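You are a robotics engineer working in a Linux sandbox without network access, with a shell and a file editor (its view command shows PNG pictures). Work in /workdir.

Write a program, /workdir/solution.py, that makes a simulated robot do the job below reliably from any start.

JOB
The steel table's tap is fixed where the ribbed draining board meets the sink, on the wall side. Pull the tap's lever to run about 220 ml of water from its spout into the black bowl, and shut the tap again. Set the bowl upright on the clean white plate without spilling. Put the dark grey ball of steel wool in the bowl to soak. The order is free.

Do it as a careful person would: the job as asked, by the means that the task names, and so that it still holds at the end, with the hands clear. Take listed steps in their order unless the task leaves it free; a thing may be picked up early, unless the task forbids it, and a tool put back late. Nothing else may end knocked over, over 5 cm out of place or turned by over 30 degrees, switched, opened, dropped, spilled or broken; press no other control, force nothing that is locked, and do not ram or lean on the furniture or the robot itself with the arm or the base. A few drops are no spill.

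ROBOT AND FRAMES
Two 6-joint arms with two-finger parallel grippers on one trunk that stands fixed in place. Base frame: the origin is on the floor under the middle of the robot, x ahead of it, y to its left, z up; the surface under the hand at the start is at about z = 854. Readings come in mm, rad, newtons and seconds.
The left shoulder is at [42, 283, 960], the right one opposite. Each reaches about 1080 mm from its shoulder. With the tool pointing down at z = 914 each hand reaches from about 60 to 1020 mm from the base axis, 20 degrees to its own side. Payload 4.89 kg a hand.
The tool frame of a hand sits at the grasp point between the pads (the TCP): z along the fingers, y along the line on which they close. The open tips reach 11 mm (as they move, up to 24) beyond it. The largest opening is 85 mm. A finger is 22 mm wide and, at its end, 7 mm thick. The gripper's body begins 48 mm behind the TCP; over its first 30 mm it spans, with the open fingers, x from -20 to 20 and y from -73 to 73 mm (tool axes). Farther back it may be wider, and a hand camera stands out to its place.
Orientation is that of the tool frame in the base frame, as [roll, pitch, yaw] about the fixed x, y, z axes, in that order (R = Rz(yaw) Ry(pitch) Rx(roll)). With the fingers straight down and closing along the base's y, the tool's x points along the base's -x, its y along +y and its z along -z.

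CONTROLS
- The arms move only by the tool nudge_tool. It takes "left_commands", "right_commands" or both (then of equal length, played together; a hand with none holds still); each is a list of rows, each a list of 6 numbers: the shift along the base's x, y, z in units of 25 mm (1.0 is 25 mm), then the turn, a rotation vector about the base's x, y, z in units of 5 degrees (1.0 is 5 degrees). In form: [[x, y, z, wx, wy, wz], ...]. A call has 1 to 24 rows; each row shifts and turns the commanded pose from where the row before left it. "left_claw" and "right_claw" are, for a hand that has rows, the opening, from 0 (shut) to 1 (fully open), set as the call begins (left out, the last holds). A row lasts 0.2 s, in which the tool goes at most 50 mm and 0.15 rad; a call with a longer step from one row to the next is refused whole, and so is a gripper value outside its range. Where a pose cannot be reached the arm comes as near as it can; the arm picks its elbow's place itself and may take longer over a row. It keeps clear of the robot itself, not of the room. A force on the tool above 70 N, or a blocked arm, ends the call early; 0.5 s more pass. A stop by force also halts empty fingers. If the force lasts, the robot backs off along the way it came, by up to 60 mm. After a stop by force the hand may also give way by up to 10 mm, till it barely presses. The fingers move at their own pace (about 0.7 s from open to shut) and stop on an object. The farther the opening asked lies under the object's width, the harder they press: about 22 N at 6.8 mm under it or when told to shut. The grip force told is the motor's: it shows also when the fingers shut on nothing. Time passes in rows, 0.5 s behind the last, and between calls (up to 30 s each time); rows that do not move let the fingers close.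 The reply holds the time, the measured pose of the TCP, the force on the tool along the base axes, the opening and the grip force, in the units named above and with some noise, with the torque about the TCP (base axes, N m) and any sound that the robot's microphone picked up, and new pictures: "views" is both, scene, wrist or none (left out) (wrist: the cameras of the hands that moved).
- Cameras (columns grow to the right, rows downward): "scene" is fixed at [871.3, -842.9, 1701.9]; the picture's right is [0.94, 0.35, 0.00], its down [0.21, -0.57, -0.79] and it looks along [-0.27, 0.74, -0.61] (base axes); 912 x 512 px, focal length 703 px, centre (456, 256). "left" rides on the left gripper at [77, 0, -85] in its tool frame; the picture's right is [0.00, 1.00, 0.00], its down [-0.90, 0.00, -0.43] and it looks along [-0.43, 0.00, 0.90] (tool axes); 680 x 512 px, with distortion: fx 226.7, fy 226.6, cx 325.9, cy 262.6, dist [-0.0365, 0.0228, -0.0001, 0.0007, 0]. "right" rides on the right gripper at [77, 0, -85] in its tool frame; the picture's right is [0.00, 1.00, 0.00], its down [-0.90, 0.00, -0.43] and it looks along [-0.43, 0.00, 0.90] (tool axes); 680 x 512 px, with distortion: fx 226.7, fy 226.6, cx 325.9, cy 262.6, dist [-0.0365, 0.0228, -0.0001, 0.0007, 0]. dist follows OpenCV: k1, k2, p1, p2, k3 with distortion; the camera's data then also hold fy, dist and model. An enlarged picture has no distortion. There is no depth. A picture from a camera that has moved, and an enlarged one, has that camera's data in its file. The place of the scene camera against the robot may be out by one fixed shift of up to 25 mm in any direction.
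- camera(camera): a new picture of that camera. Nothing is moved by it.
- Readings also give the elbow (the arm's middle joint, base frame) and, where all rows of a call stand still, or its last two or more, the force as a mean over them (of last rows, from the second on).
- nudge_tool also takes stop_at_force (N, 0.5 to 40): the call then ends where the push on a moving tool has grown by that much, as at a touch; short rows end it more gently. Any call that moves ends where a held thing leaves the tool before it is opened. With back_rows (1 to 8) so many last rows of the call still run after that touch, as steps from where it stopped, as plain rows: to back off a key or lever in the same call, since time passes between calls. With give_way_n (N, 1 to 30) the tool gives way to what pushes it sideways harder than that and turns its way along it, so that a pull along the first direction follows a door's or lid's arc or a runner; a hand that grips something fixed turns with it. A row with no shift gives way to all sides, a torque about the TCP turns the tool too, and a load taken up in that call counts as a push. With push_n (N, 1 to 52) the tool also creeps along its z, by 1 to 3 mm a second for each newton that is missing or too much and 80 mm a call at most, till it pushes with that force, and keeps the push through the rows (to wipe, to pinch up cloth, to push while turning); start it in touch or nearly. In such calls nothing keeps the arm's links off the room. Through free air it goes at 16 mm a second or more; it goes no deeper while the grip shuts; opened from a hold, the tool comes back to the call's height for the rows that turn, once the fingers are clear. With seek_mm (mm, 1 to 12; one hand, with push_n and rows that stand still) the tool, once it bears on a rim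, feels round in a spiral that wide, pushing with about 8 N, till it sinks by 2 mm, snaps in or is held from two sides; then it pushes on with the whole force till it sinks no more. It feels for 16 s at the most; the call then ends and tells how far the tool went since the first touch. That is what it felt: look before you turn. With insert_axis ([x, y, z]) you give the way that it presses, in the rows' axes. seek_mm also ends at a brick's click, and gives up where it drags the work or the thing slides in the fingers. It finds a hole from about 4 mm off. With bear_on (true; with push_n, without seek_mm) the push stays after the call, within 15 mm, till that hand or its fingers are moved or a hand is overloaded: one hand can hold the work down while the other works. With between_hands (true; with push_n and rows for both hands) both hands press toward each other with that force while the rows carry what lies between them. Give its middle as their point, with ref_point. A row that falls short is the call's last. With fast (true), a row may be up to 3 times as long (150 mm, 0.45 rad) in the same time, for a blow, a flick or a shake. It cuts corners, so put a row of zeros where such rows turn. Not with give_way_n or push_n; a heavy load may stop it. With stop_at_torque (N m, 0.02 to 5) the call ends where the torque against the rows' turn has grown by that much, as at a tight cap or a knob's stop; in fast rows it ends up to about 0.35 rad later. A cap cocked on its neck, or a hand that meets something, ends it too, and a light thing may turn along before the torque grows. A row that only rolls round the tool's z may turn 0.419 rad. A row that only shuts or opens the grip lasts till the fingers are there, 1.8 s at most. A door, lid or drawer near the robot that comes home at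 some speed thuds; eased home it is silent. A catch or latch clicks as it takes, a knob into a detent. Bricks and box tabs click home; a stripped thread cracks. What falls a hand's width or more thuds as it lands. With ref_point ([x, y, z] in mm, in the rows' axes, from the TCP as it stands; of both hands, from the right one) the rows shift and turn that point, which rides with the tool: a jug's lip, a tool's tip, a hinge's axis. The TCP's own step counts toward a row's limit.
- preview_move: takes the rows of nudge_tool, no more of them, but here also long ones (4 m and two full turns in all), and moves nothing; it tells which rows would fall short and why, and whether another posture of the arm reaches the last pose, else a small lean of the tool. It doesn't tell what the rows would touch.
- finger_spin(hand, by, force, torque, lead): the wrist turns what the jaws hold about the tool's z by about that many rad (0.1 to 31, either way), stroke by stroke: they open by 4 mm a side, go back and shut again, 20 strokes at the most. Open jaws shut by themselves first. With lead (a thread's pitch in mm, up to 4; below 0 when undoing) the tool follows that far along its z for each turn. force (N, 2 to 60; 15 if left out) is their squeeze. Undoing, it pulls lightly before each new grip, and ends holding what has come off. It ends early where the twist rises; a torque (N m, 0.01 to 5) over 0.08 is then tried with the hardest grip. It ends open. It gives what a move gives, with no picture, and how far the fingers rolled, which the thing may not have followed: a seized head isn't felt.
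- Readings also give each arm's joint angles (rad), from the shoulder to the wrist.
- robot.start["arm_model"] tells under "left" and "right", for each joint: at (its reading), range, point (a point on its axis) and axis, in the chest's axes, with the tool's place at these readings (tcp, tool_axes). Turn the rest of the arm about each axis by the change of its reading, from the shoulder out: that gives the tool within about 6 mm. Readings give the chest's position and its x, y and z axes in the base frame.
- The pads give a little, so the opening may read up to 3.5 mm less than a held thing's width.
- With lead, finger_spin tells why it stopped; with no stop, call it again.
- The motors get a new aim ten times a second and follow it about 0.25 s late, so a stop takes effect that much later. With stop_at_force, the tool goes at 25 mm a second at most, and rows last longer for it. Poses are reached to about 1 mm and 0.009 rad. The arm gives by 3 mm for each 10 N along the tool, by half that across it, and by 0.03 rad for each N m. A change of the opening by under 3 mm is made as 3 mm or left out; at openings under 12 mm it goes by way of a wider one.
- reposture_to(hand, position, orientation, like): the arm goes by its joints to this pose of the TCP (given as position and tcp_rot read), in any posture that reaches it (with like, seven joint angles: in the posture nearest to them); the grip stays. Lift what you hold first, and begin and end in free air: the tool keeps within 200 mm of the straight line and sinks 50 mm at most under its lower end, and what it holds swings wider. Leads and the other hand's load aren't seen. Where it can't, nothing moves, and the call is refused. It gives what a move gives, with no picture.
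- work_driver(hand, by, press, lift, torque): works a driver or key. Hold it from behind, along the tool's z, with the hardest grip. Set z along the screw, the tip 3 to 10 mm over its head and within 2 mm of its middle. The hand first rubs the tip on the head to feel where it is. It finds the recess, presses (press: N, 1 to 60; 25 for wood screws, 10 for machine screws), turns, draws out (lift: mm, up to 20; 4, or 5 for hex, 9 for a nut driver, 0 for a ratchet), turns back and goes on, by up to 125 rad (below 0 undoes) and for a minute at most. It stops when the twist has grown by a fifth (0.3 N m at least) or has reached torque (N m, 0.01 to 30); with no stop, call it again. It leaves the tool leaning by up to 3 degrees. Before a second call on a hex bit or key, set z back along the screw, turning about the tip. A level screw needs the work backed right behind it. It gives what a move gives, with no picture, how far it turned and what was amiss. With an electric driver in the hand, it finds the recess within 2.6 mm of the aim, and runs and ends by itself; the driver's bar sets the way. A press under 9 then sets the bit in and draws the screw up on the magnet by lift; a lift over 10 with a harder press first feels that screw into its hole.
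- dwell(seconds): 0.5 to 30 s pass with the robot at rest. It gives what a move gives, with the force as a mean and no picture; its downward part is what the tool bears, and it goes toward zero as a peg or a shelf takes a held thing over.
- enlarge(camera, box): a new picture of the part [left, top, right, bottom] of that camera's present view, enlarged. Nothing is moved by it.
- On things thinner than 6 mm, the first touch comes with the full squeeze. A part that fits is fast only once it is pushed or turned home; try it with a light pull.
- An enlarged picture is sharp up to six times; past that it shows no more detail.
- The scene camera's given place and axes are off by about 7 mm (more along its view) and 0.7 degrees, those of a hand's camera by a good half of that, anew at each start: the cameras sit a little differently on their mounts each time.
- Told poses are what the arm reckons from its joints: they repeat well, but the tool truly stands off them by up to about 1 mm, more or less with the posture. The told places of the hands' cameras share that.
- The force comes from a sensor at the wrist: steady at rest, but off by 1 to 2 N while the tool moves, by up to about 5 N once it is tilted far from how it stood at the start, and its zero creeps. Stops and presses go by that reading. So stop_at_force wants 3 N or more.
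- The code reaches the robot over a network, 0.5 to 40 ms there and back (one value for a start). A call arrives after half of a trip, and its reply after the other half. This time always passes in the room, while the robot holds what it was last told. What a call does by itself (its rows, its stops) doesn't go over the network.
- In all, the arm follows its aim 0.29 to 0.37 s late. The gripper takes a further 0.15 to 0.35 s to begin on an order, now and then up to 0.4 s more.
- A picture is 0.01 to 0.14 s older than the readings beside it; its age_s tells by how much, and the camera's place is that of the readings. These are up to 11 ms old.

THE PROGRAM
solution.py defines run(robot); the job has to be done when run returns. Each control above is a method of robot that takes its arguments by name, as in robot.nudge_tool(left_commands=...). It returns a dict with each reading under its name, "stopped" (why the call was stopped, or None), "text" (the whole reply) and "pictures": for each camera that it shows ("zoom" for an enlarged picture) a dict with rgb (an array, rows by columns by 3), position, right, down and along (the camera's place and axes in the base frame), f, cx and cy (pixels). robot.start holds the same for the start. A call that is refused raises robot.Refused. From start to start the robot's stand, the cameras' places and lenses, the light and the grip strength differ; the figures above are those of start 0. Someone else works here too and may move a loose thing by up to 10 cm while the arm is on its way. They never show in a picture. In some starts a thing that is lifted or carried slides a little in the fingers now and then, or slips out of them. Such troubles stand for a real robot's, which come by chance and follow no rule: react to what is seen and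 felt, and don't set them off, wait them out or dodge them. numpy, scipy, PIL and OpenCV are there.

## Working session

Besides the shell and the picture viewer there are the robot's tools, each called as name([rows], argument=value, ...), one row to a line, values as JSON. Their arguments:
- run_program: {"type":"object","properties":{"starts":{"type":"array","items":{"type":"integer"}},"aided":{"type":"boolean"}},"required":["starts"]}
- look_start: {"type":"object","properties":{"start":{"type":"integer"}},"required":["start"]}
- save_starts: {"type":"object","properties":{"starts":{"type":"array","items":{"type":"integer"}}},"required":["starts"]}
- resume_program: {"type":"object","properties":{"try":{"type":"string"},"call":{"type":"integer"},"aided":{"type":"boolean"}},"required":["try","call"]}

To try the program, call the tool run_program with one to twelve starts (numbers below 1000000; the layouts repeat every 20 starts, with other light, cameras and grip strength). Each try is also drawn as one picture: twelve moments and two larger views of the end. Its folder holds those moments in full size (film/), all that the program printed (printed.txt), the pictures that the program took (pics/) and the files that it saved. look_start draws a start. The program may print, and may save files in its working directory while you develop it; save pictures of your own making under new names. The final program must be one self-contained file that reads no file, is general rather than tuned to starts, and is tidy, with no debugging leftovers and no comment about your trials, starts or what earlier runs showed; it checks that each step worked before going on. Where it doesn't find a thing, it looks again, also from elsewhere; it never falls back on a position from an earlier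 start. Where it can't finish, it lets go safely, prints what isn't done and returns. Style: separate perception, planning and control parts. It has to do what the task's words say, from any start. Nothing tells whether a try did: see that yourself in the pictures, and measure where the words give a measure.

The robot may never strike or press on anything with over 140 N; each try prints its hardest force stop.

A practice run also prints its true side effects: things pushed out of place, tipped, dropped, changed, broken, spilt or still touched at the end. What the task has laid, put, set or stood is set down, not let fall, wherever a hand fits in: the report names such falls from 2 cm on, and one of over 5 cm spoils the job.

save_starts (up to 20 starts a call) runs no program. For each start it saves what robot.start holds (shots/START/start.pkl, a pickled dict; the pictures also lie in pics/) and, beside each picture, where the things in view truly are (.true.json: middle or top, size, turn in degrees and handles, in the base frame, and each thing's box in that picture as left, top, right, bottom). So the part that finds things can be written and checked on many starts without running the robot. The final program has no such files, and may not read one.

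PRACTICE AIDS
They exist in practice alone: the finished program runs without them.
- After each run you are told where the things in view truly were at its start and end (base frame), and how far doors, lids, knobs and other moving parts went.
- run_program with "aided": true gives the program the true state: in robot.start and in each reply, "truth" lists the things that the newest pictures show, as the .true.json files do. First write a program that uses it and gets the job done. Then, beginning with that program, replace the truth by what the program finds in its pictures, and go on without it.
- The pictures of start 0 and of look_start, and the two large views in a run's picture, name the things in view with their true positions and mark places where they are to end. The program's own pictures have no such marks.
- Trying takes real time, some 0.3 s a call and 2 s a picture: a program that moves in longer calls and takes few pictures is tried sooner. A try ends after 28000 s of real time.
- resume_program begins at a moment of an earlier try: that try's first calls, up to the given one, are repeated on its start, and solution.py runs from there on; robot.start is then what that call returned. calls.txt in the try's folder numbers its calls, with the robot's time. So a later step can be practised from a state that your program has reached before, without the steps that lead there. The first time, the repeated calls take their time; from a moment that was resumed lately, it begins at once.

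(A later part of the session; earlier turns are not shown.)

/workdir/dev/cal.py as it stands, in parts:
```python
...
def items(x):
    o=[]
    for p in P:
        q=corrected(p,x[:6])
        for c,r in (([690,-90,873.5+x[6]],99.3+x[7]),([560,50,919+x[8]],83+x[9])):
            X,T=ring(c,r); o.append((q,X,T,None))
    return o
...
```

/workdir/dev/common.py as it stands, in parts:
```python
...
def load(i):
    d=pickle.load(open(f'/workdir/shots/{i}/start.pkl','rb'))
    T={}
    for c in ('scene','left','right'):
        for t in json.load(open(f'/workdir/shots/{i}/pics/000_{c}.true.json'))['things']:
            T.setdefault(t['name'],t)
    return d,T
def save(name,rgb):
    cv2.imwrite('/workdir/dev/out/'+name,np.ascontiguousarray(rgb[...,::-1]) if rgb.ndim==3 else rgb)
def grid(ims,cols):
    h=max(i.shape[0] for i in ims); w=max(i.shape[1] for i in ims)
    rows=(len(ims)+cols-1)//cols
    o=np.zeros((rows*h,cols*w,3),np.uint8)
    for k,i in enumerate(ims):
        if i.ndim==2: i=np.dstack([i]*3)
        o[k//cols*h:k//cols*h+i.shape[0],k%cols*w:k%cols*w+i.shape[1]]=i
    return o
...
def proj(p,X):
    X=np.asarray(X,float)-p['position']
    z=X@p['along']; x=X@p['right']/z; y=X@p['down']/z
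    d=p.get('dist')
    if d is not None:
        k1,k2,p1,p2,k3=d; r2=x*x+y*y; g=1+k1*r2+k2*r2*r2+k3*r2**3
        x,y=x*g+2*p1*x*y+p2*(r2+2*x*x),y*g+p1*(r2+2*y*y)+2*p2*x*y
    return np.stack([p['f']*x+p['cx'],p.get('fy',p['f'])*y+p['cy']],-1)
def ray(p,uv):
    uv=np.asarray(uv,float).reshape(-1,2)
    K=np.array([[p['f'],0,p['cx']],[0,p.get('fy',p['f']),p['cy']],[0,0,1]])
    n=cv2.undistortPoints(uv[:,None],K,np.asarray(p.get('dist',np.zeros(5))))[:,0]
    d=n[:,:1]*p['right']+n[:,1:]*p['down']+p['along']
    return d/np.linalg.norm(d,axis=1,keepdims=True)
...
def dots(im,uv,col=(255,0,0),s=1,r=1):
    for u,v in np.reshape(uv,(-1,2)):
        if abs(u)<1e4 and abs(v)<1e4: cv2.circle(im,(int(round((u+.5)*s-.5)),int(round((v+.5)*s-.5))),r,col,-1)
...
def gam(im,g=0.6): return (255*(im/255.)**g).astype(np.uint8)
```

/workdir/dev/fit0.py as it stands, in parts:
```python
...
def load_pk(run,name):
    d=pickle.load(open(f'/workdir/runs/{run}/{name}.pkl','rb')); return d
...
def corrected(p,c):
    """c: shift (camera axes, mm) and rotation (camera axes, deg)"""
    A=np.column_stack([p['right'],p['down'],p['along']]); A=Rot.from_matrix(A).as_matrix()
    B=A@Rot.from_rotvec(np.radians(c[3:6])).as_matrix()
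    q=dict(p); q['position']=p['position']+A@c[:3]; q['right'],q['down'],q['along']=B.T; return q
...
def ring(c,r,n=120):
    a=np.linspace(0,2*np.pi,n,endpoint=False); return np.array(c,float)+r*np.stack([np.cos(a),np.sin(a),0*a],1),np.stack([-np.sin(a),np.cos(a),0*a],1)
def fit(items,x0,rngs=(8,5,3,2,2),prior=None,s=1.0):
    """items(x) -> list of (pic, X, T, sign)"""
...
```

View /workdir/dev/out/a.png

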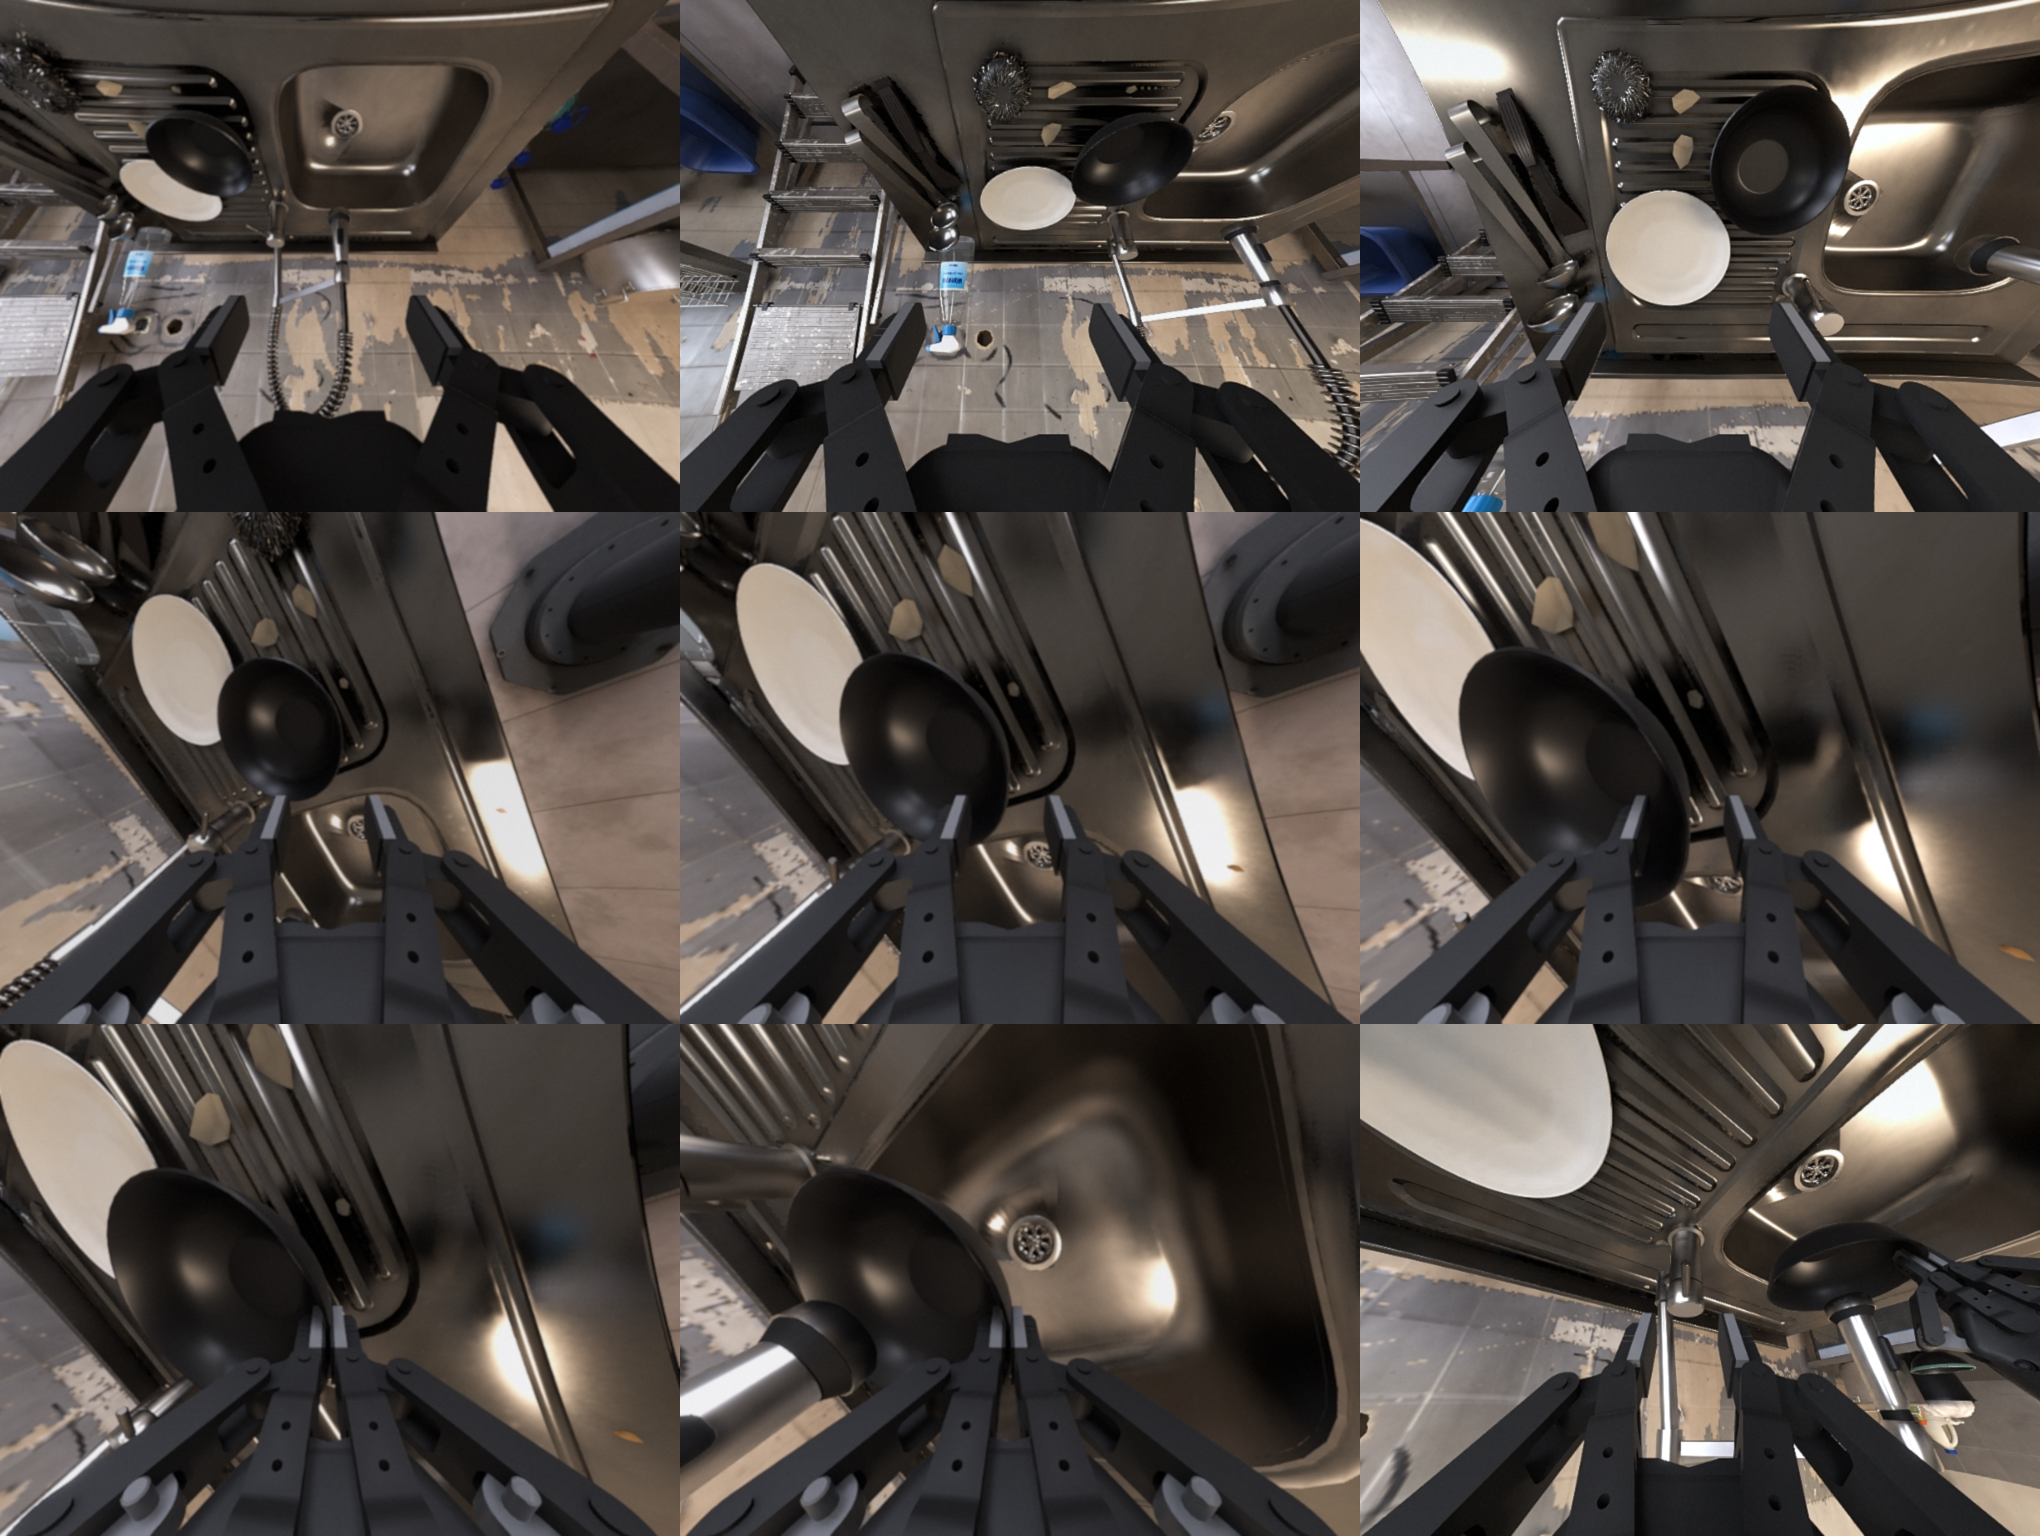

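View /workdir/dev/out/b.png

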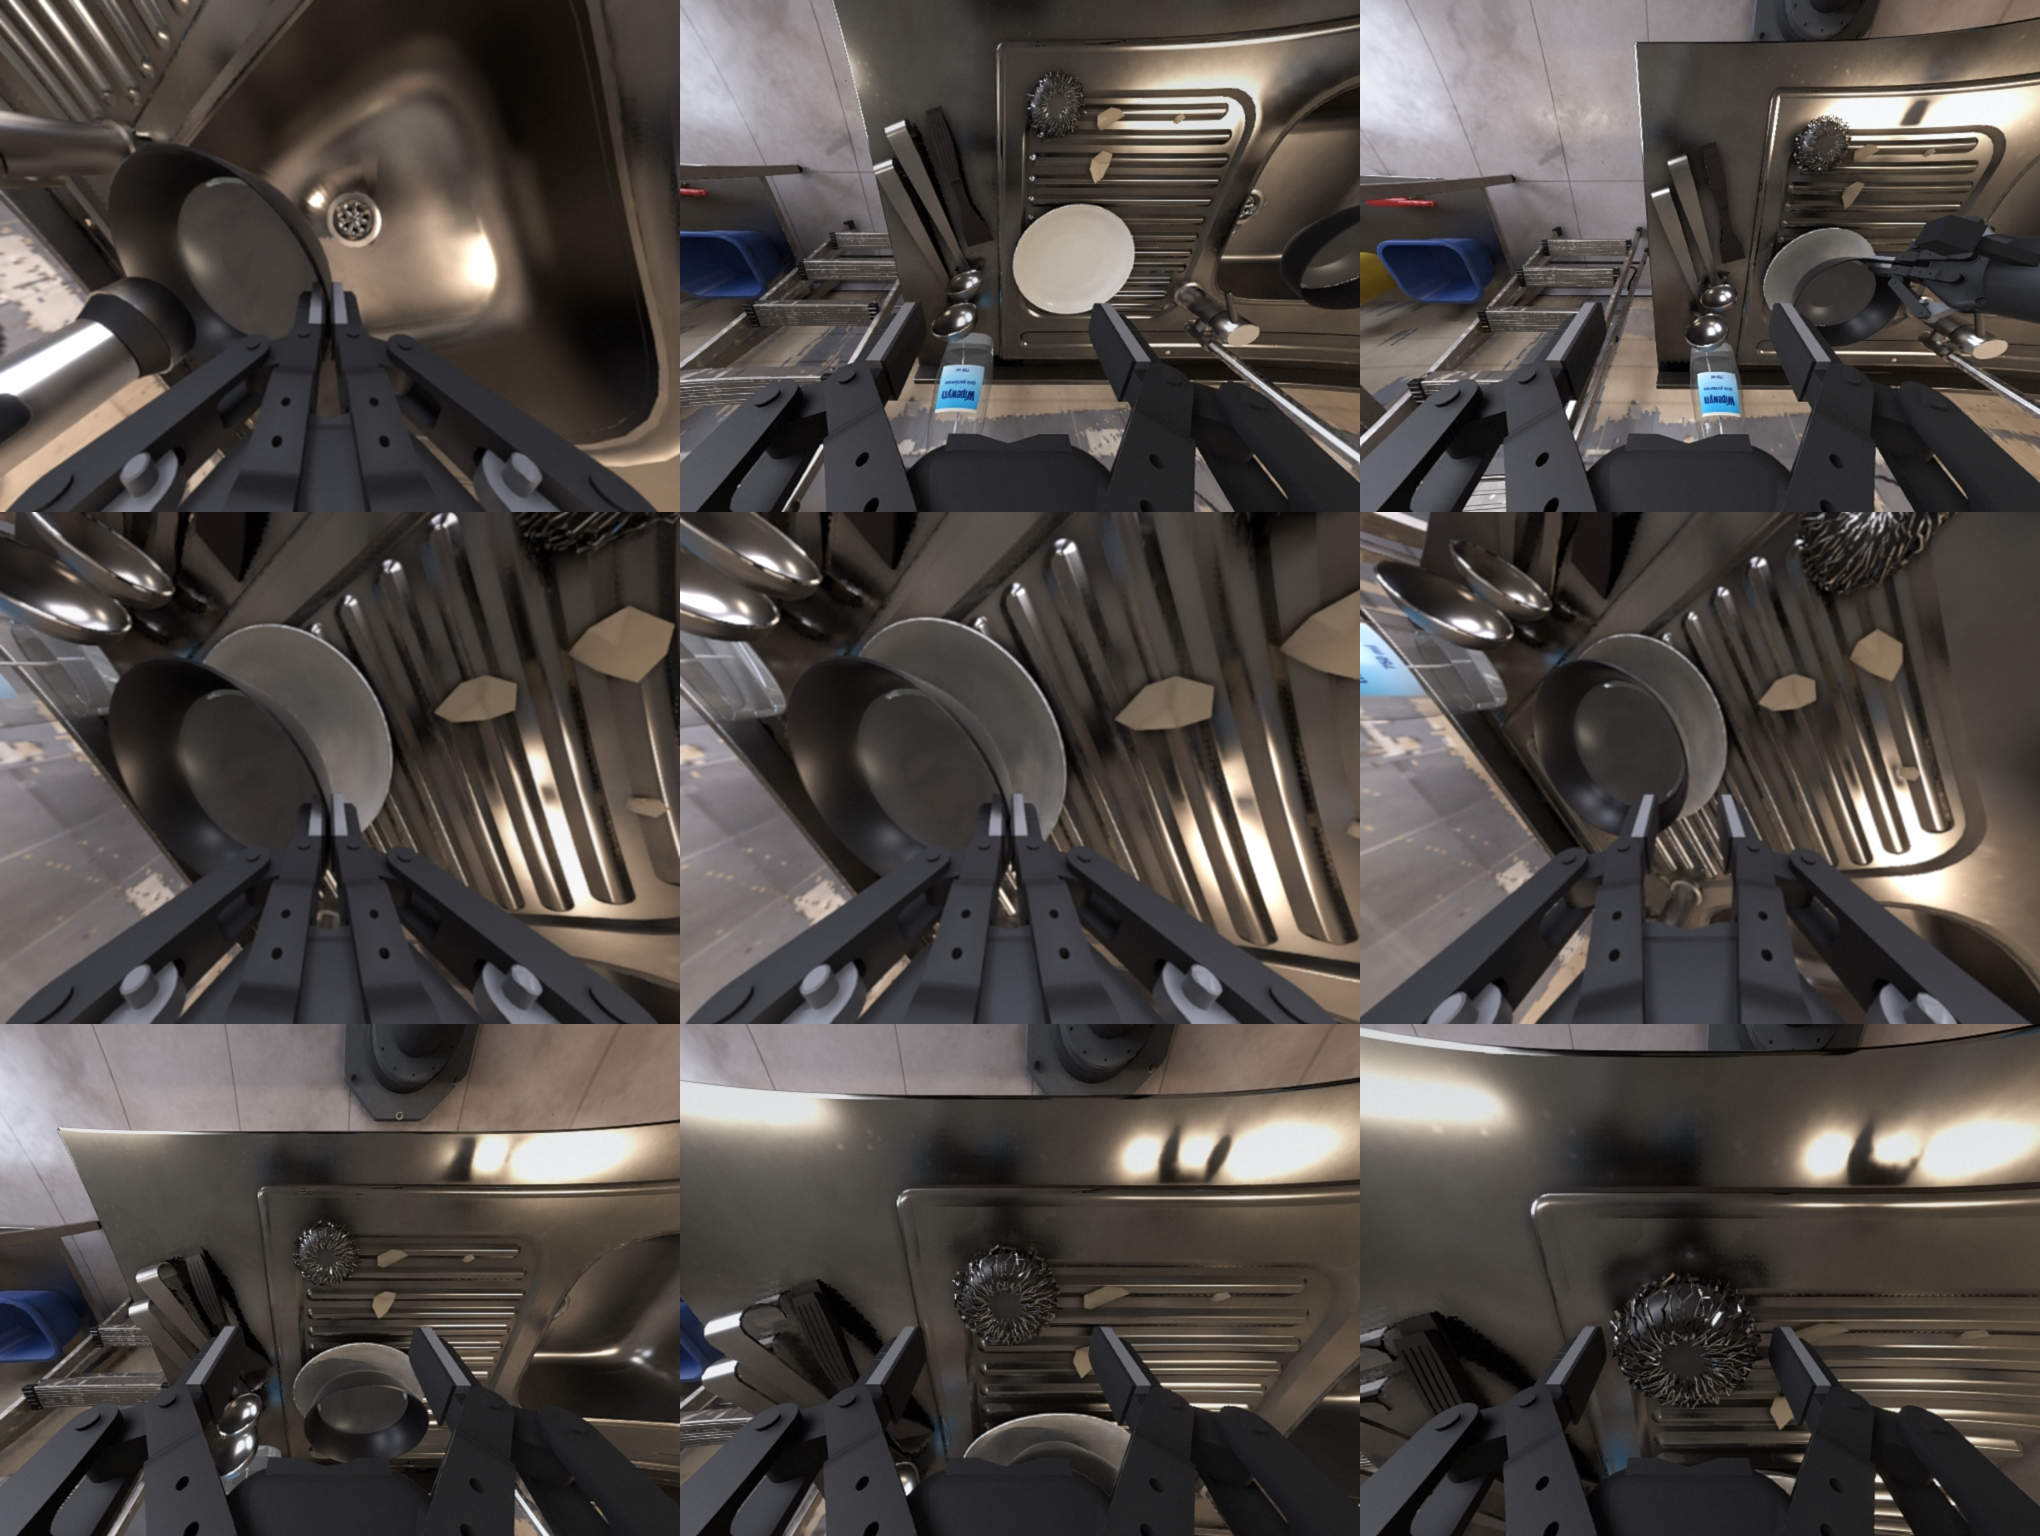

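```bash
cd /workdir/dev; cat e5.py; python3 -c "
from common import *
from fit0 import *
ims=[]
for n in range(6):
    d=load_pk('009_start0','tap%dz'%n); p=d['pic']; print({k:v for k,v in p.items() if k!='rgb'},p['rgb'].shape); ims.append(p['rgb'])
p=load_pk('009_start0','tap5')['pic'];print({k:v for k,v in p.items() if k!='rgb'})
ims=[cv2.resize(i,None,fx=600/max(i.shape),fy=600/max(i.shape),interpolation=cv2.INTER_AREA) for i in ims]
save('a.png',grid(ims,3))
"

```

```text
Z=np.array([0,0,1.])
def aim(b,h,cam,target,name,zoom=None,spin=0):
    # put the camera at cam so that target lies a little above the picture's centre
    d=unit(np.subtract(target,cam)); y=unit(np.cross(Z,d)) if abs(d[2])<0.98 else np.array([0,1.,0])
    y=Rot.from_rotvec(d*spin).apply(y)
    z=Rot.from_rotvec(y*np.radians(25.5-12)).apply(d); R=frame(z,y)
    b.go(h,np.array(cam)-R@[77,0,-85],R); b.still(h,2); p=b.pic(h,name)
    if zoom:
        X=np.array(target)-p['position']; u=p['cx']+p['f']*(X@p['right'])/(X@p['along']); v=p['cy']+p['f']*(X@p['down'])/(X@p['along'])
        b.zoom(h,[u-zoom*1.33,v-zoom,u+zoom*1.33,v+zoom],name+'z')
def run(robot):
    b=Bot(robot); h='right'
    b.go('left',[400,450,1200])
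    k=0
    for pos,yaw in (([620,-40,1120],0),([600,-60,1080],1.0),([600,-20,1100],-1.0),([560,-20,1060],-1.9),([600,-100,1180],1.8)):
        b.go(h,pos,Rot.from_rotvec(Z*yaw).as_matrix()@DOWN); b.still(h,2); b.pic(h,'cal%d'%k); k+=1
    b.go(h,[520,-60,1150],DOWN)
    T=[740,125,925]
    aim(b,h,[560,10,1060],T,'tap0',70)
    aim(b,h,[610,40,1130],T,'tap1',70)
    aim(b,h,[640,-70,1080],T,'tap2',70)
    aim(b,h,[520,110,1040],T,'tap3',70)
    aim(b,h,[450,0,1100],[740,200,1030],'tap4',130)
    aim(b,h,[430,200,1080],[700,230,1020],'tap5',130)
    aim(b,h,[420,-120,1000],[560,50,890],'bowl0',110)
    aim(b,h,[330,40,960],[560,50,890],'bowl1',90)
{'position': array([ 560.7,   11.4, 1059.5]), 'right': array([-0.54,  0.84, -0.01]), 'down': array([0.29, 0.19, 0.94]), 'along': array([ 0.79,  0.5 , -0.35]), 'f': 819.4, 'cx': 343.7, 'cy': 434.6, 'age_s': 0.094} (513, 680, 3)
{'position': array([ 611.9,   40.9, 1129.2]), 'right': array([-0.55,  0.84, -0.  ]), 'down': array([0.55, 0.36, 0.75]), 'along': array([ 0.63,  0.41, -0.66]), 'f': 819.4, 'cx': 340.1, 'cy': 434.6, 'age_s': 0.089} (513, 680, 3)
{'position': array([ 641. ,  -69.2, 1079.2]), 'right': array([-0.89,  0.46, -0.  ]), 'down': array([0.18, 0.35, 0.92]), 'along': array([ 0.42,  0.82, -0.39]), 'f': 819.0, 'cx': 339.9, 'cy': 438.1, 'age_s': 0.085} (513, 680, 3)
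{'position': array([ 521.9,  111. , 1039.5]), 'right': array([-0.07,  1.  , -0.01]), 'down': array([0.27, 0.02, 0.96]), 'along': array([ 0.96,  0.06, -0.27]), 'f': 819.4, 'cx': 343.7, 'cy': 434.6, 'age_s': 0.071} (513, 680, 3)
{'position': array([ 451.4,    0.9, 1100.3]), 'right': array([-0.57,  0.82,  0.01]), 'down': array([-0.  , -0.01,  1.  ]), 'along': array([0.82, 0.57, 0.01]), 'f': 439.1, 'cx': 344.3, 'cy': 349.8, 'age_s': 0.091} (513, 680, 3)
{'position': array([ 431.4,  199.7, 1078.6]), 'right': array([-0.11,  0.99, -0.01]), 'down': array([0.  , 0.01, 1.  ]), 'along': array([ 0.99,  0.11, -0.  ]), 'f': 439.0, 'cx': 342.2, 'cy': 351.8, 'age_s': 0.086} (513, 680, 3)
{'position': array([ 431.4,  199.7, 1078.6]), 'right': array([-0.11,  0.99, -0.01]), 'down': array([0.  , 0.01, 1.  ]), 'along': array([ 0.99,  0.11, -0.  ]), 'f': 226.7, 'cx': 325.9, 'cy': 262.6, 'fy': 226.6, 'dist': array([-0.04,  0.02, -0.  ,  0.  ,  0.  ]), 'model': 'radial', 'age_s': 0.09}
```

View /workdir/dev/out/a.png

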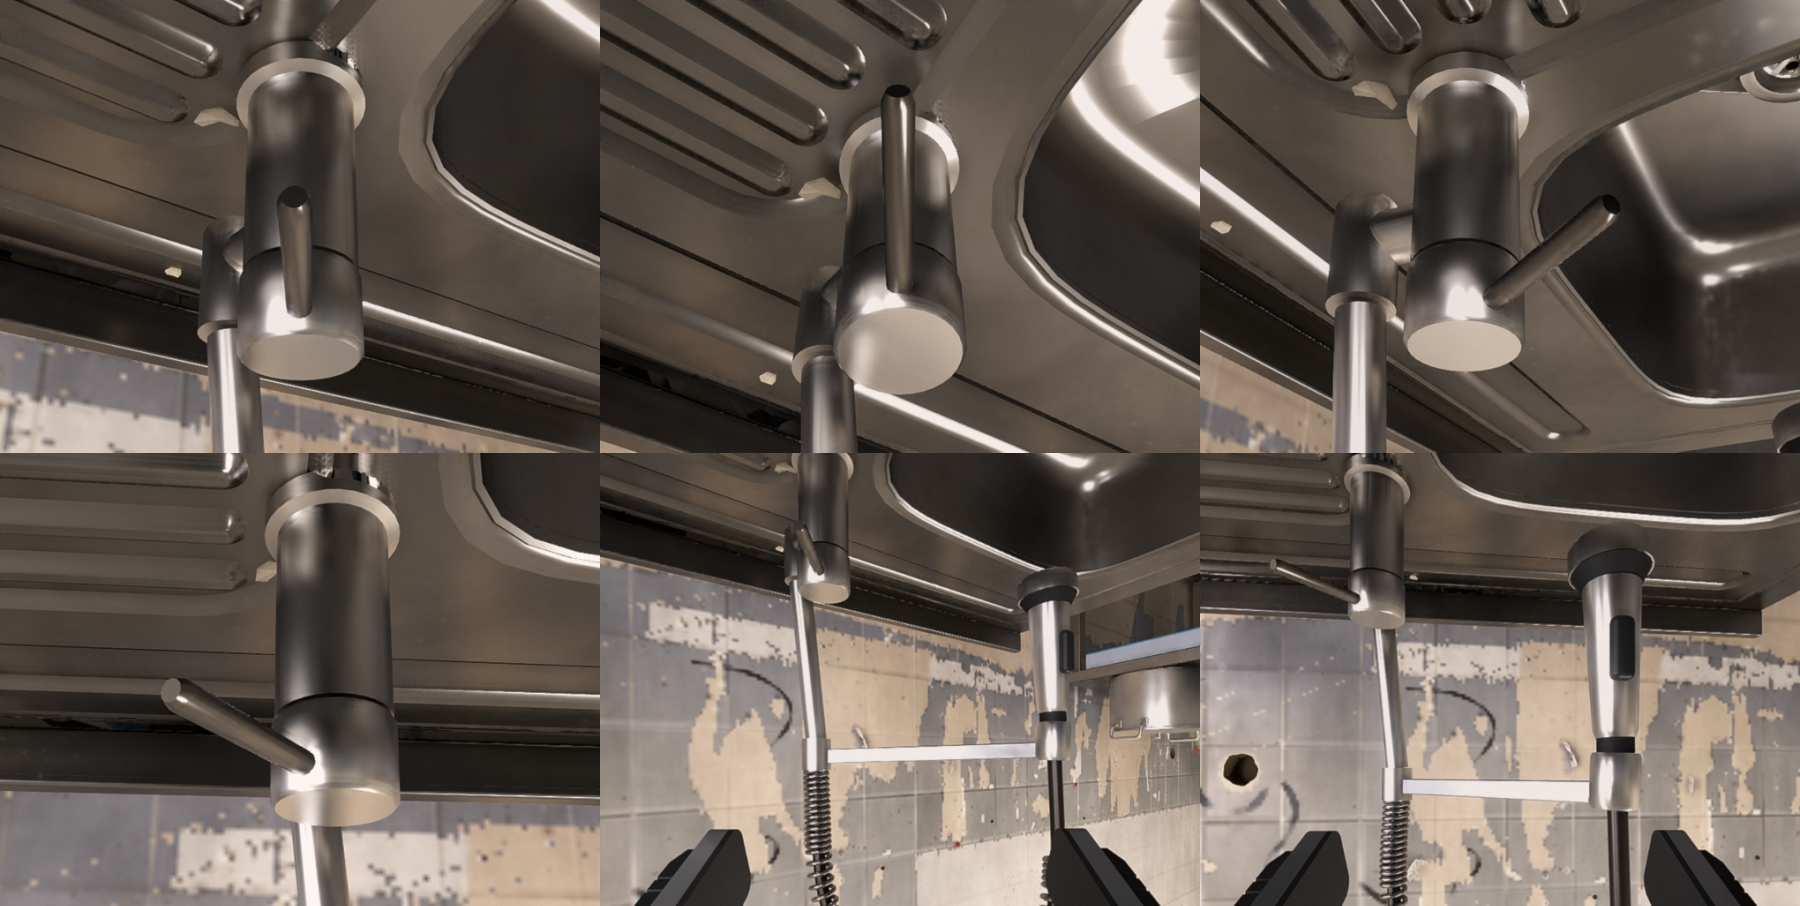

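```bash
cd /workdir/dev; cat > t1.py <<'EOF'
from common import *
from fit0 import *
c=np.load('cal0r.npy')
P=[corrected(load_pk('009_start0','tap%dz'%n)['pic'],c) for n in range(6)]
def tri(obs):
    A=np.zeros((3,3));b=np.zeros(3);L=[]
    for k,(u,v) in obs.items():
        uv=(np.array([u-600*(k%3),v-453*(k//3)])+.5)*680/600-.5
        d=ray(P[k],uv)[0]; M=np.eye(3)-np.outer(d,d); A+=M; b+=M@P[k]['position']; L.append((M,P[k]['position']))
    X=np.linalg.solve(A,b); return X,np.array([np.linalg.norm(M@(X-o)) for M,o in L])
print('tip',*tri({0:(293,196),1:(898,91),2:(1611,204),3:(171,690),5:(1274,564)}))
print('root',*tri({0:(299,306),1:(899,284),2:(1492,297),3:(304,762)}))
print('captop',*tri({0:(302,355),1:(899,349),2:(1464,345),3:(336,805),4:(826,594),5:(1378,619)}))
print('ring top',*tri({0:(301,100),1:(899,157),2:(1468,107),3:(333,528)}))
print('fat top',*tri({0:(232,335),2:(1360,303)}))
print('collar bot',*tri({4:(814,739),5:(1394,769)}))
print('collar top',*tri({4:(817,769),5:(1396,800)}))
print('kink',*tri({4:(811,690),5:(1392,715)}))
print('head band',*tri({4:(1052,716),5:(1615,744)}))
print('head holder top',*tri({4:(1054,759),5:(1616,809)}))
print('nozzle top',*tri({4:(1048,603),5:(1612,578)}))
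print('nozzle bot',*tri({4:(1049,578),5:(1609,540)}))
print('button',*tri({4:(1068,650),5:(1622,647)}))
EOF
python3 t1.py
```

```text
tip [688.62  92.5  959.8 ] [0.27 0.36 0.13 0.24 0.79]
root [742.27 127.62 955.62] [0.34 0.05 0.51 0.23]
captop [759.43 139.59 963.85] [0.21 0.94 0.39 0.17 1.38 0.51]
ring top [758.36 138.68 854.82] [1.15 1.97 0.72 1.23]
fat top [803.87 134.7  938.86] [1.5 1.5]
collar bot [ 800.85  145.47 1083.41] [0.39 0.39]
collar top [ 799.47  147.49 1111.34] [0.44 0.44]
kink [ 802.33  143.62 1036.02] [1.43 1.43]
head band [ 649.68  290.54 1069.2 ] [0.29 0.29]
head holder top [ 647.82  290.06 1105.05] [0.75 0.75]
nozzle top [651.84 290.15 974.97] [0.33 0.33]
nozzle bot [648.26 286.98 956.04] [0.8 0.8]
button [ 632.96  287.54 1019.59] [0.44 0.44]
```

```bash
cd /workdir/dev; cat > t2.py <<'EOF'
from common import *
from fit0 import *
c=np.load('cal0r.npy')
P=[corrected(load_pk('009_start0','tap%dz'%n)['pic'],c) for n in range(6)]
def unit(v): return v/np.linalg.norm(v,axis=-1,keepdims=True)
def rod(p,a,b,r0,r1=None,n=16):
    a=np.array(a,float);b=np.array(b,float); r1=r0 if r1 is None else r1
    d=unit(b-a); e=p['position']-a; e=e-d*(e@d); rho=np.linalg.norm(e); e/=rho; s=np.cross(d,e)
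    k=(np.arange(n)+.5)/n; r=(r0+(r1-r0)*k)[:,None]; cs=r/rho; sn=np.sqrt(1-cs**2); m=a+k[:,None]*(b-a)
    X=np.r_[m+r*(cs*e+sn*s),m+r*(cs*e-sn*s)]
    return X,np.tile(d,(2*n,1))
def arc(p,cn,r,half=np.pi,n=40):
    e=p['position']-cn; a0=np.arctan2(e[1],e[0]); a=a0+np.linspace(-half,half,n)
    return np.array(cn)+r*np.stack([np.cos(a),np.sin(a),0*a],1),np.stack([-np.sin(a),np.cos(a),0*a],1)
names='bx by ringr ringz bodyr groove capr capz topr tx ty tz rx ry rz rodr fx fy fatr fatz thinr kx ky'.split()
x0=[759.2,139.4,25,857,20.5,931,21.5,964,20,688.6,92.5,959.8,742.3,127.6,955.6,4.2,803.5,134.7,13,939,9.5,802,143]
def items(x):
    q=dict(zip(names,x)); B=np.array([q['bx'],q['by'],0]); F=np.array([q['fx'],q['fy'],0]); out=[]
    for p in P[:4]:
        L=[arc(p,B+Z*q['ringz'],q['ringr'],1.9),arc(p,B+Z*q['ringz'],q['bodyr'],1.3),rod(p,B+Z*865,B+Z*925,q['bodyr']),arc(p,B+Z*q['groove'],q['capr'],1.2),rod(p,B+Z*934,B+Z*960,q['capr'],n=8),arc(p,B+Z*q['capz'],q['topr']),
           rod(p,[q['tx'],q['ty'],q['tz']],[q['rx'],q['ry'],q['rz']],q['rodr'],n=24)]
        if p is P[2] or p is P[0]: L+=[arc(p,F+Z*q['fatz'],q['fatr'],1.7,16),rod(p,F+Z*900,F+Z*936,q['fatr'],n=8),rod(p,F+Z*942,[q['kx'],q['ky'],1036],q['thinr'])]
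        out.append((p,np.concatenate([l[0] for l in L]),np.concatenate([l[1] for l in L]),None))
    return out
x,m=fit(items,x0,rngs=(2.5,2,1.5,1,1),prior=lambda y:(y-x0)*.05,s=1.2)
print(m,{n:round(v,1) for n,v in zip(names,x.tolist())})
ims=[]
for p,X,T,_ in items(x):
    im=gam(p['rgb'],.7).copy(); dots(im,proj(p,X),(255,0,0),1,1); ims.append(im[:,100:580])
save('a.png',grid(ims,4))
EOF
python3 t2.py
```

```text
0.2790791214469777 {'bx': 759.7, 'by': 139.1, 'ringr': 25.5, 'ringz': 860.1, 'bodyr': 20.4, 'groove': 933.7, 'capr': 21.5, 'capz': 965.1, 'topr': 20.0, 'tx': 688.8, 'ty': 92.4, 'tz': 960.5, 'rx': 742.3, 'ry': 127.5, 'rz': 955.9, 'rodr': 4.0, 'fx': 803.6, 'fy': 134.7, 'fatr': 13.5, 'fatz': 939.9, 'thinr': 9.8, 'kx': 804.2, 'ky': 144.7}
```

View /workdir/dev/out/a.png

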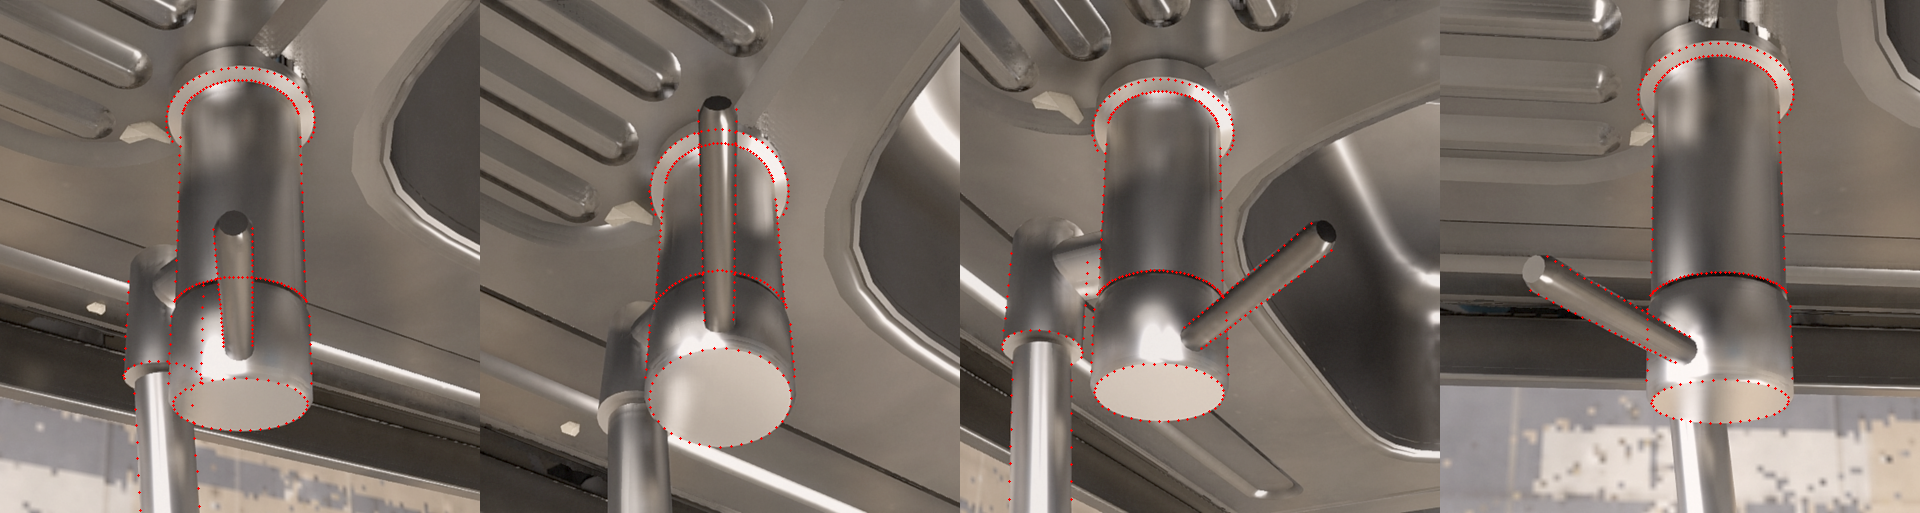

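```bash
cd /workdir/dev; cat > t3.py <<'EOF'
exec(open('t2.py').read().split("names=")[0])
names='hx hy nr nz0 nz1 cr0 cr1 bz0 bz1 hr hz1 hoser cx cy colr colz0 colz1 az0 az1 springr'.split()
x0=[650,289.5,21,958,977,19,14,1066,1074,15,1107,6,802,146,11,1083,1111,1091,1102,11]
F=[corrected(load_pk('009_start0','tap%d'%n)['pic'],c) for n in (4,5)]
def items(x):
    q=dict(zip(names,x)); H=np.array([q['hx'],q['hy'],0]); C=np.array([q['cx'],q['cy'],0]); out=[]; d=unit(H-C)
    for p in P[4:]:
        L=[rod(p,H+Z*960,H+Z*976,q['nr'],n=8),arc(p,H+Z*q['nz0'],q['nr'],1.2,12),arc(p,H+Z*q['nz1'],q['cr0'],1.2,12),rod(p,H+Z*980,H+Z*1062,q['cr0'],q['cr1']),arc(p,H+Z*q['bz0'],12,1.,8),arc(p,H+Z*q['bz1'],12,1.,8),
           rod(p,H+Z*1078,H+Z*1104,q['hr'],n=8),arc(p,H+Z*q['hz1'],q['hr']-2,1.,8),rod(p,H+Z*1112,H+Z*1150,q['hoser'],n=8),
           rod(p,C+Z*1085,C+Z*1109,q['colr'],n=8),rod(p,C+Z*1115,C+Z*1180,q['springr'],n=8),arc(p,C+Z*q['colz0'],q['colr'],1.,8),arc(p,C+Z*q['colz1'],q['colr'],1.,8),rod(p,[804,144.7,1040],C+Z*1080,9.8,n=8),rod(p,[803.6,134.7,975],[804,144.7,1036],9.8,n=8)]
        for z in (q['az0'],q['az1']):
            L.append((np.linspace(C+d*18,H-d*22,16)+Z*z,np.tile(d,(16,1))))
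        out.append((p,np.concatenate([l[0] for l in L]),np.concatenate([l[1] for l in L]),None))
    return out
x,m=fit(items,x0,rngs=(3,2.5,2,1.5,1,1),prior=lambda y:(y-x0)*.05,s=1.2)
print(m,{n:round(v,1) for n,v in zip(names,x.tolist())})
ims=[]
for p,X,T,_ in items(x):
    im=cv2.resize(gam(p['rgb'],.8),None,fx=2,fy=2,interpolation=cv2.INTER_CUBIC); dots(im,proj(p,X),(255,0,0),2,2); ims.append(im[:,300:1150])
save('a.png',grid(ims,2))
EOF
python3 t3.py
```

```text
0.24200448180546894 {'hx': 649.3, 'hy': 289.9, 'nr': 19.8, 'nz0': 955.7, 'nz1': 981.5, 'cr0': 18.0, 'cr1': 12.1, 'bz0': 1066.1, 'bz1': 1074.4, 'hr': 13.7, 'hz1': 1105.1, 'hoser': 7.6, 'cx': 801.6, 'cy': 147.3, 'colr': 13.3, 'colz0': 1082.4, 'colz1': 1112.2, 'az0': 1092.2, 'az1': 1103.3, 'springr': 11.9}<string>:9: RuntimeWarning: invalid value encountered in sqrt
```

View /workdir/dev/out/a.png

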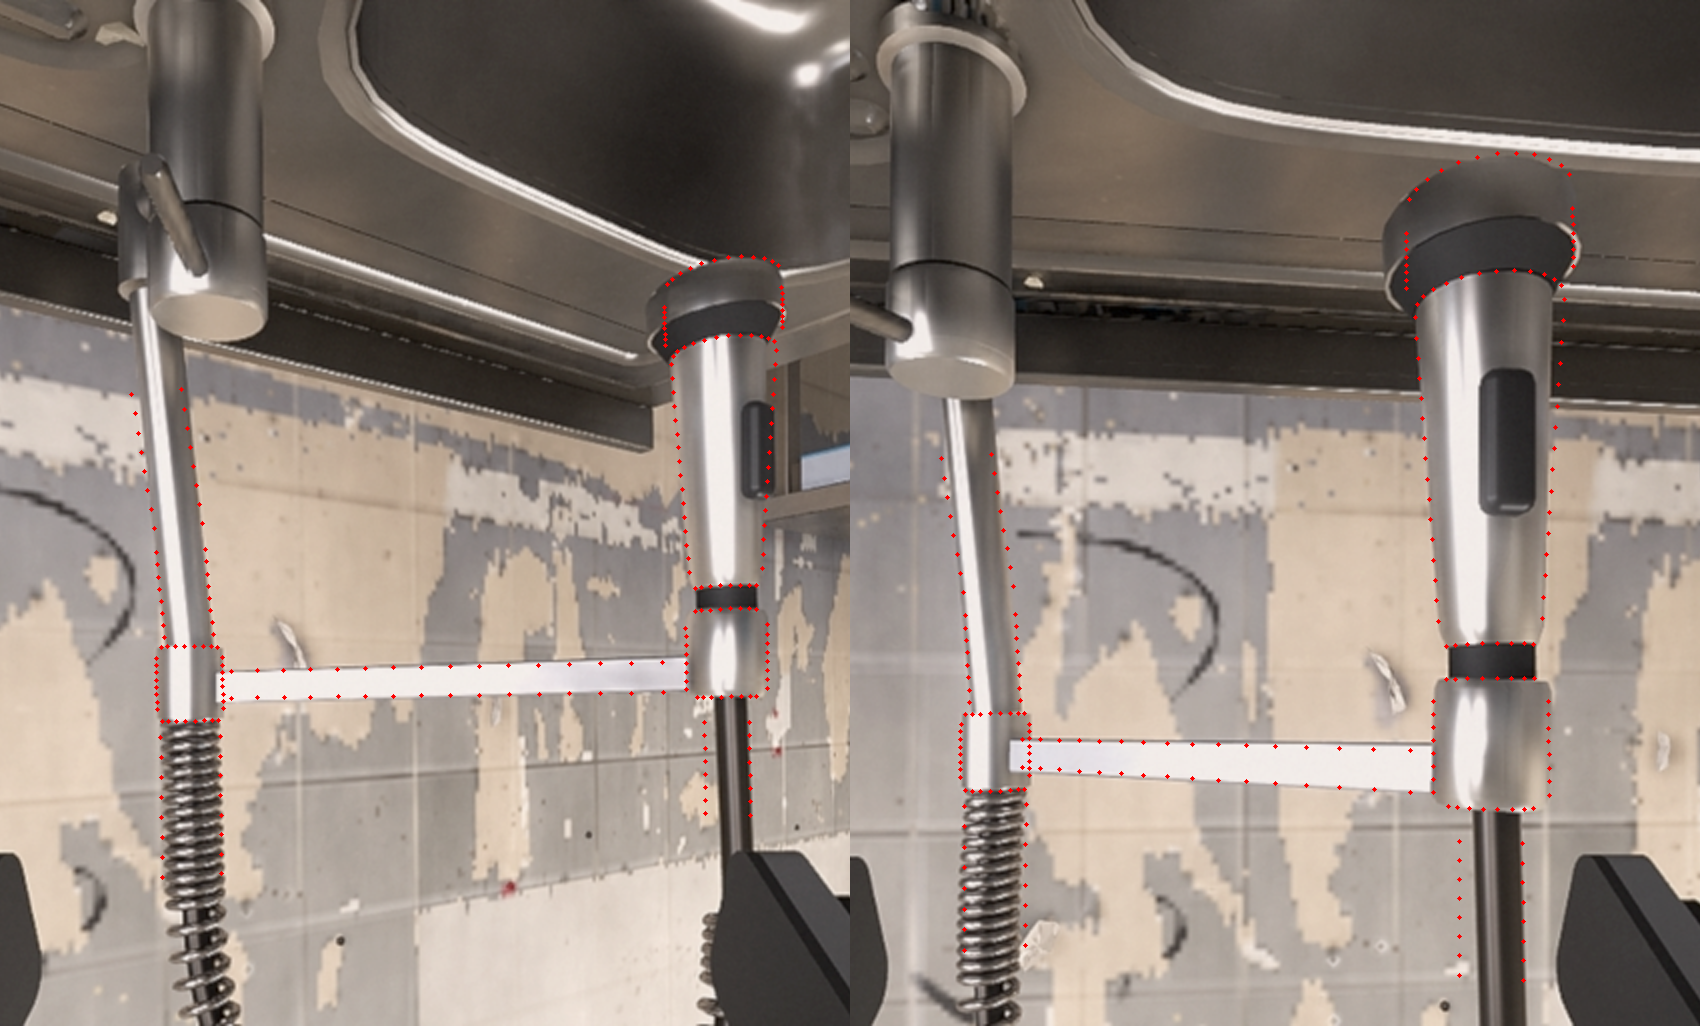

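```bash
cd /workdir/dev; cat > t3.py <<'EOF'
exec(open('t2.py').read().split("names=")[0])
names='hx hy gx gy nr nz0 nz1 cr0 cr1 hr hoser ax ay bx by thin'.split()
x0=[651.5,287.5,648.5,290.3,23,957,981,17,12,13.7,5.5,803.6,135.5,802,146,9]
def items(x):
    q=dict(zip(names,x)); out=[]
    H=lambda z: np.array([q['hx'],q['hy'],957])+(z-957)/148*np.array([q['gx']-q['hx'],q['gy']-q['hy'],148])
    for p in P[4:]:
        L=[rod(p,H(961),H(971),q['nr'],n=8),arc(p,H(q['nz0']),q['nr']-2,1.2,12),arc(p,H(q['nz1']),q['cr0'],1.2,12),rod(p,H(983),H(1062),q['cr0'],q['cr1']),
           rod(p,H(1078),H(1104),q['hr'],n=8),rod(p,H(1110),H(1150),q['hoser'],n=8),rod(p,[q['ax'],q['ay'],975],[q['bx'],q['by'],1080],q['thin'],n=16)]
        out.append((p,np.concatenate([l[0] for l in L]),np.concatenate([l[1] for l in L]),None))
    return out
x,m=fit(items,x0,rngs=(2,2,1.5,1,1),prior=lambda y:(y-x0)*.1,s=1.2)
print(m,{n:round(v,1) for n,v in zip(names,x.tolist())})
ims=[]
for p,X,T,_ in items(x):
    im=gam(p['rgb'],.8).copy(); dots(im,proj(p,X),(255,0,0),1,1); ims.append(im[:,150:600])
# bowl
B=[corrected(load_pk('009_start0','bowl%dz'%n)['pic'],c) for n in range(2)]
def sil(p,cn,zs,rs):
    zz=np.linspace(zs[0],zs[-1],30); pol=np.polyfit(zs,rs,len(zs)-1); r=np.polyval(pol,zz); dr=np.polyval(np.polyder(pol),zz)
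    e=p['position'][:2]-cn; rho=np.linalg.norm(e); cs=(r-dr*(zz-p['position'][2]))/rho; ok=abs(cs)<1; a0=np.arctan2(e[1],e[0])
    X=[];T=[]
    for s in (1,-1):
        a=a0+s*np.arccos(cs.clip(-1,1)); X.append(np.c_[cn[0]+r*np.cos(a),cn[1]+r*np.sin(a),zz]); T.append(np.c_[-np.sin(a),np.cos(a),0*a])
    return np.concatenate(X),np.concatenate(T)
for p in B:
    im=gam(p['rgb'],.5).copy()
    dots(im,proj(p,ring([560,50,918],83,60)[0]),(255,0,0),1,1)
    dots(im,proj(p,sil(p,np.array([560,50.]),[858,874,889,904,919],[38,56,68,76,83])[0]),(0,255,0),1,1)
    ims.append(im)
save('a.png',np.hstack(ims[:2])); save('b.png',np.hstack([i[:510] for i in ims[2:]]))
EOF
python3 t3.py
```

```text
0.15739164788662746 {'hx': 650.9, 'hy': 288.5, 'gx': 648.3, 'gy': 290.9, 'nr': 24.1, 'nz0': 957.8, 'nz1': 980.4, 'cr0': 16.4, 'cr1': 12.4, 'hr': 14.5, 'hoser': 5.5, 'ax': 800.1, 'ay': 136.5, 'bx': 801.5, 'by': 146.9, 'thin': 9.6}
```

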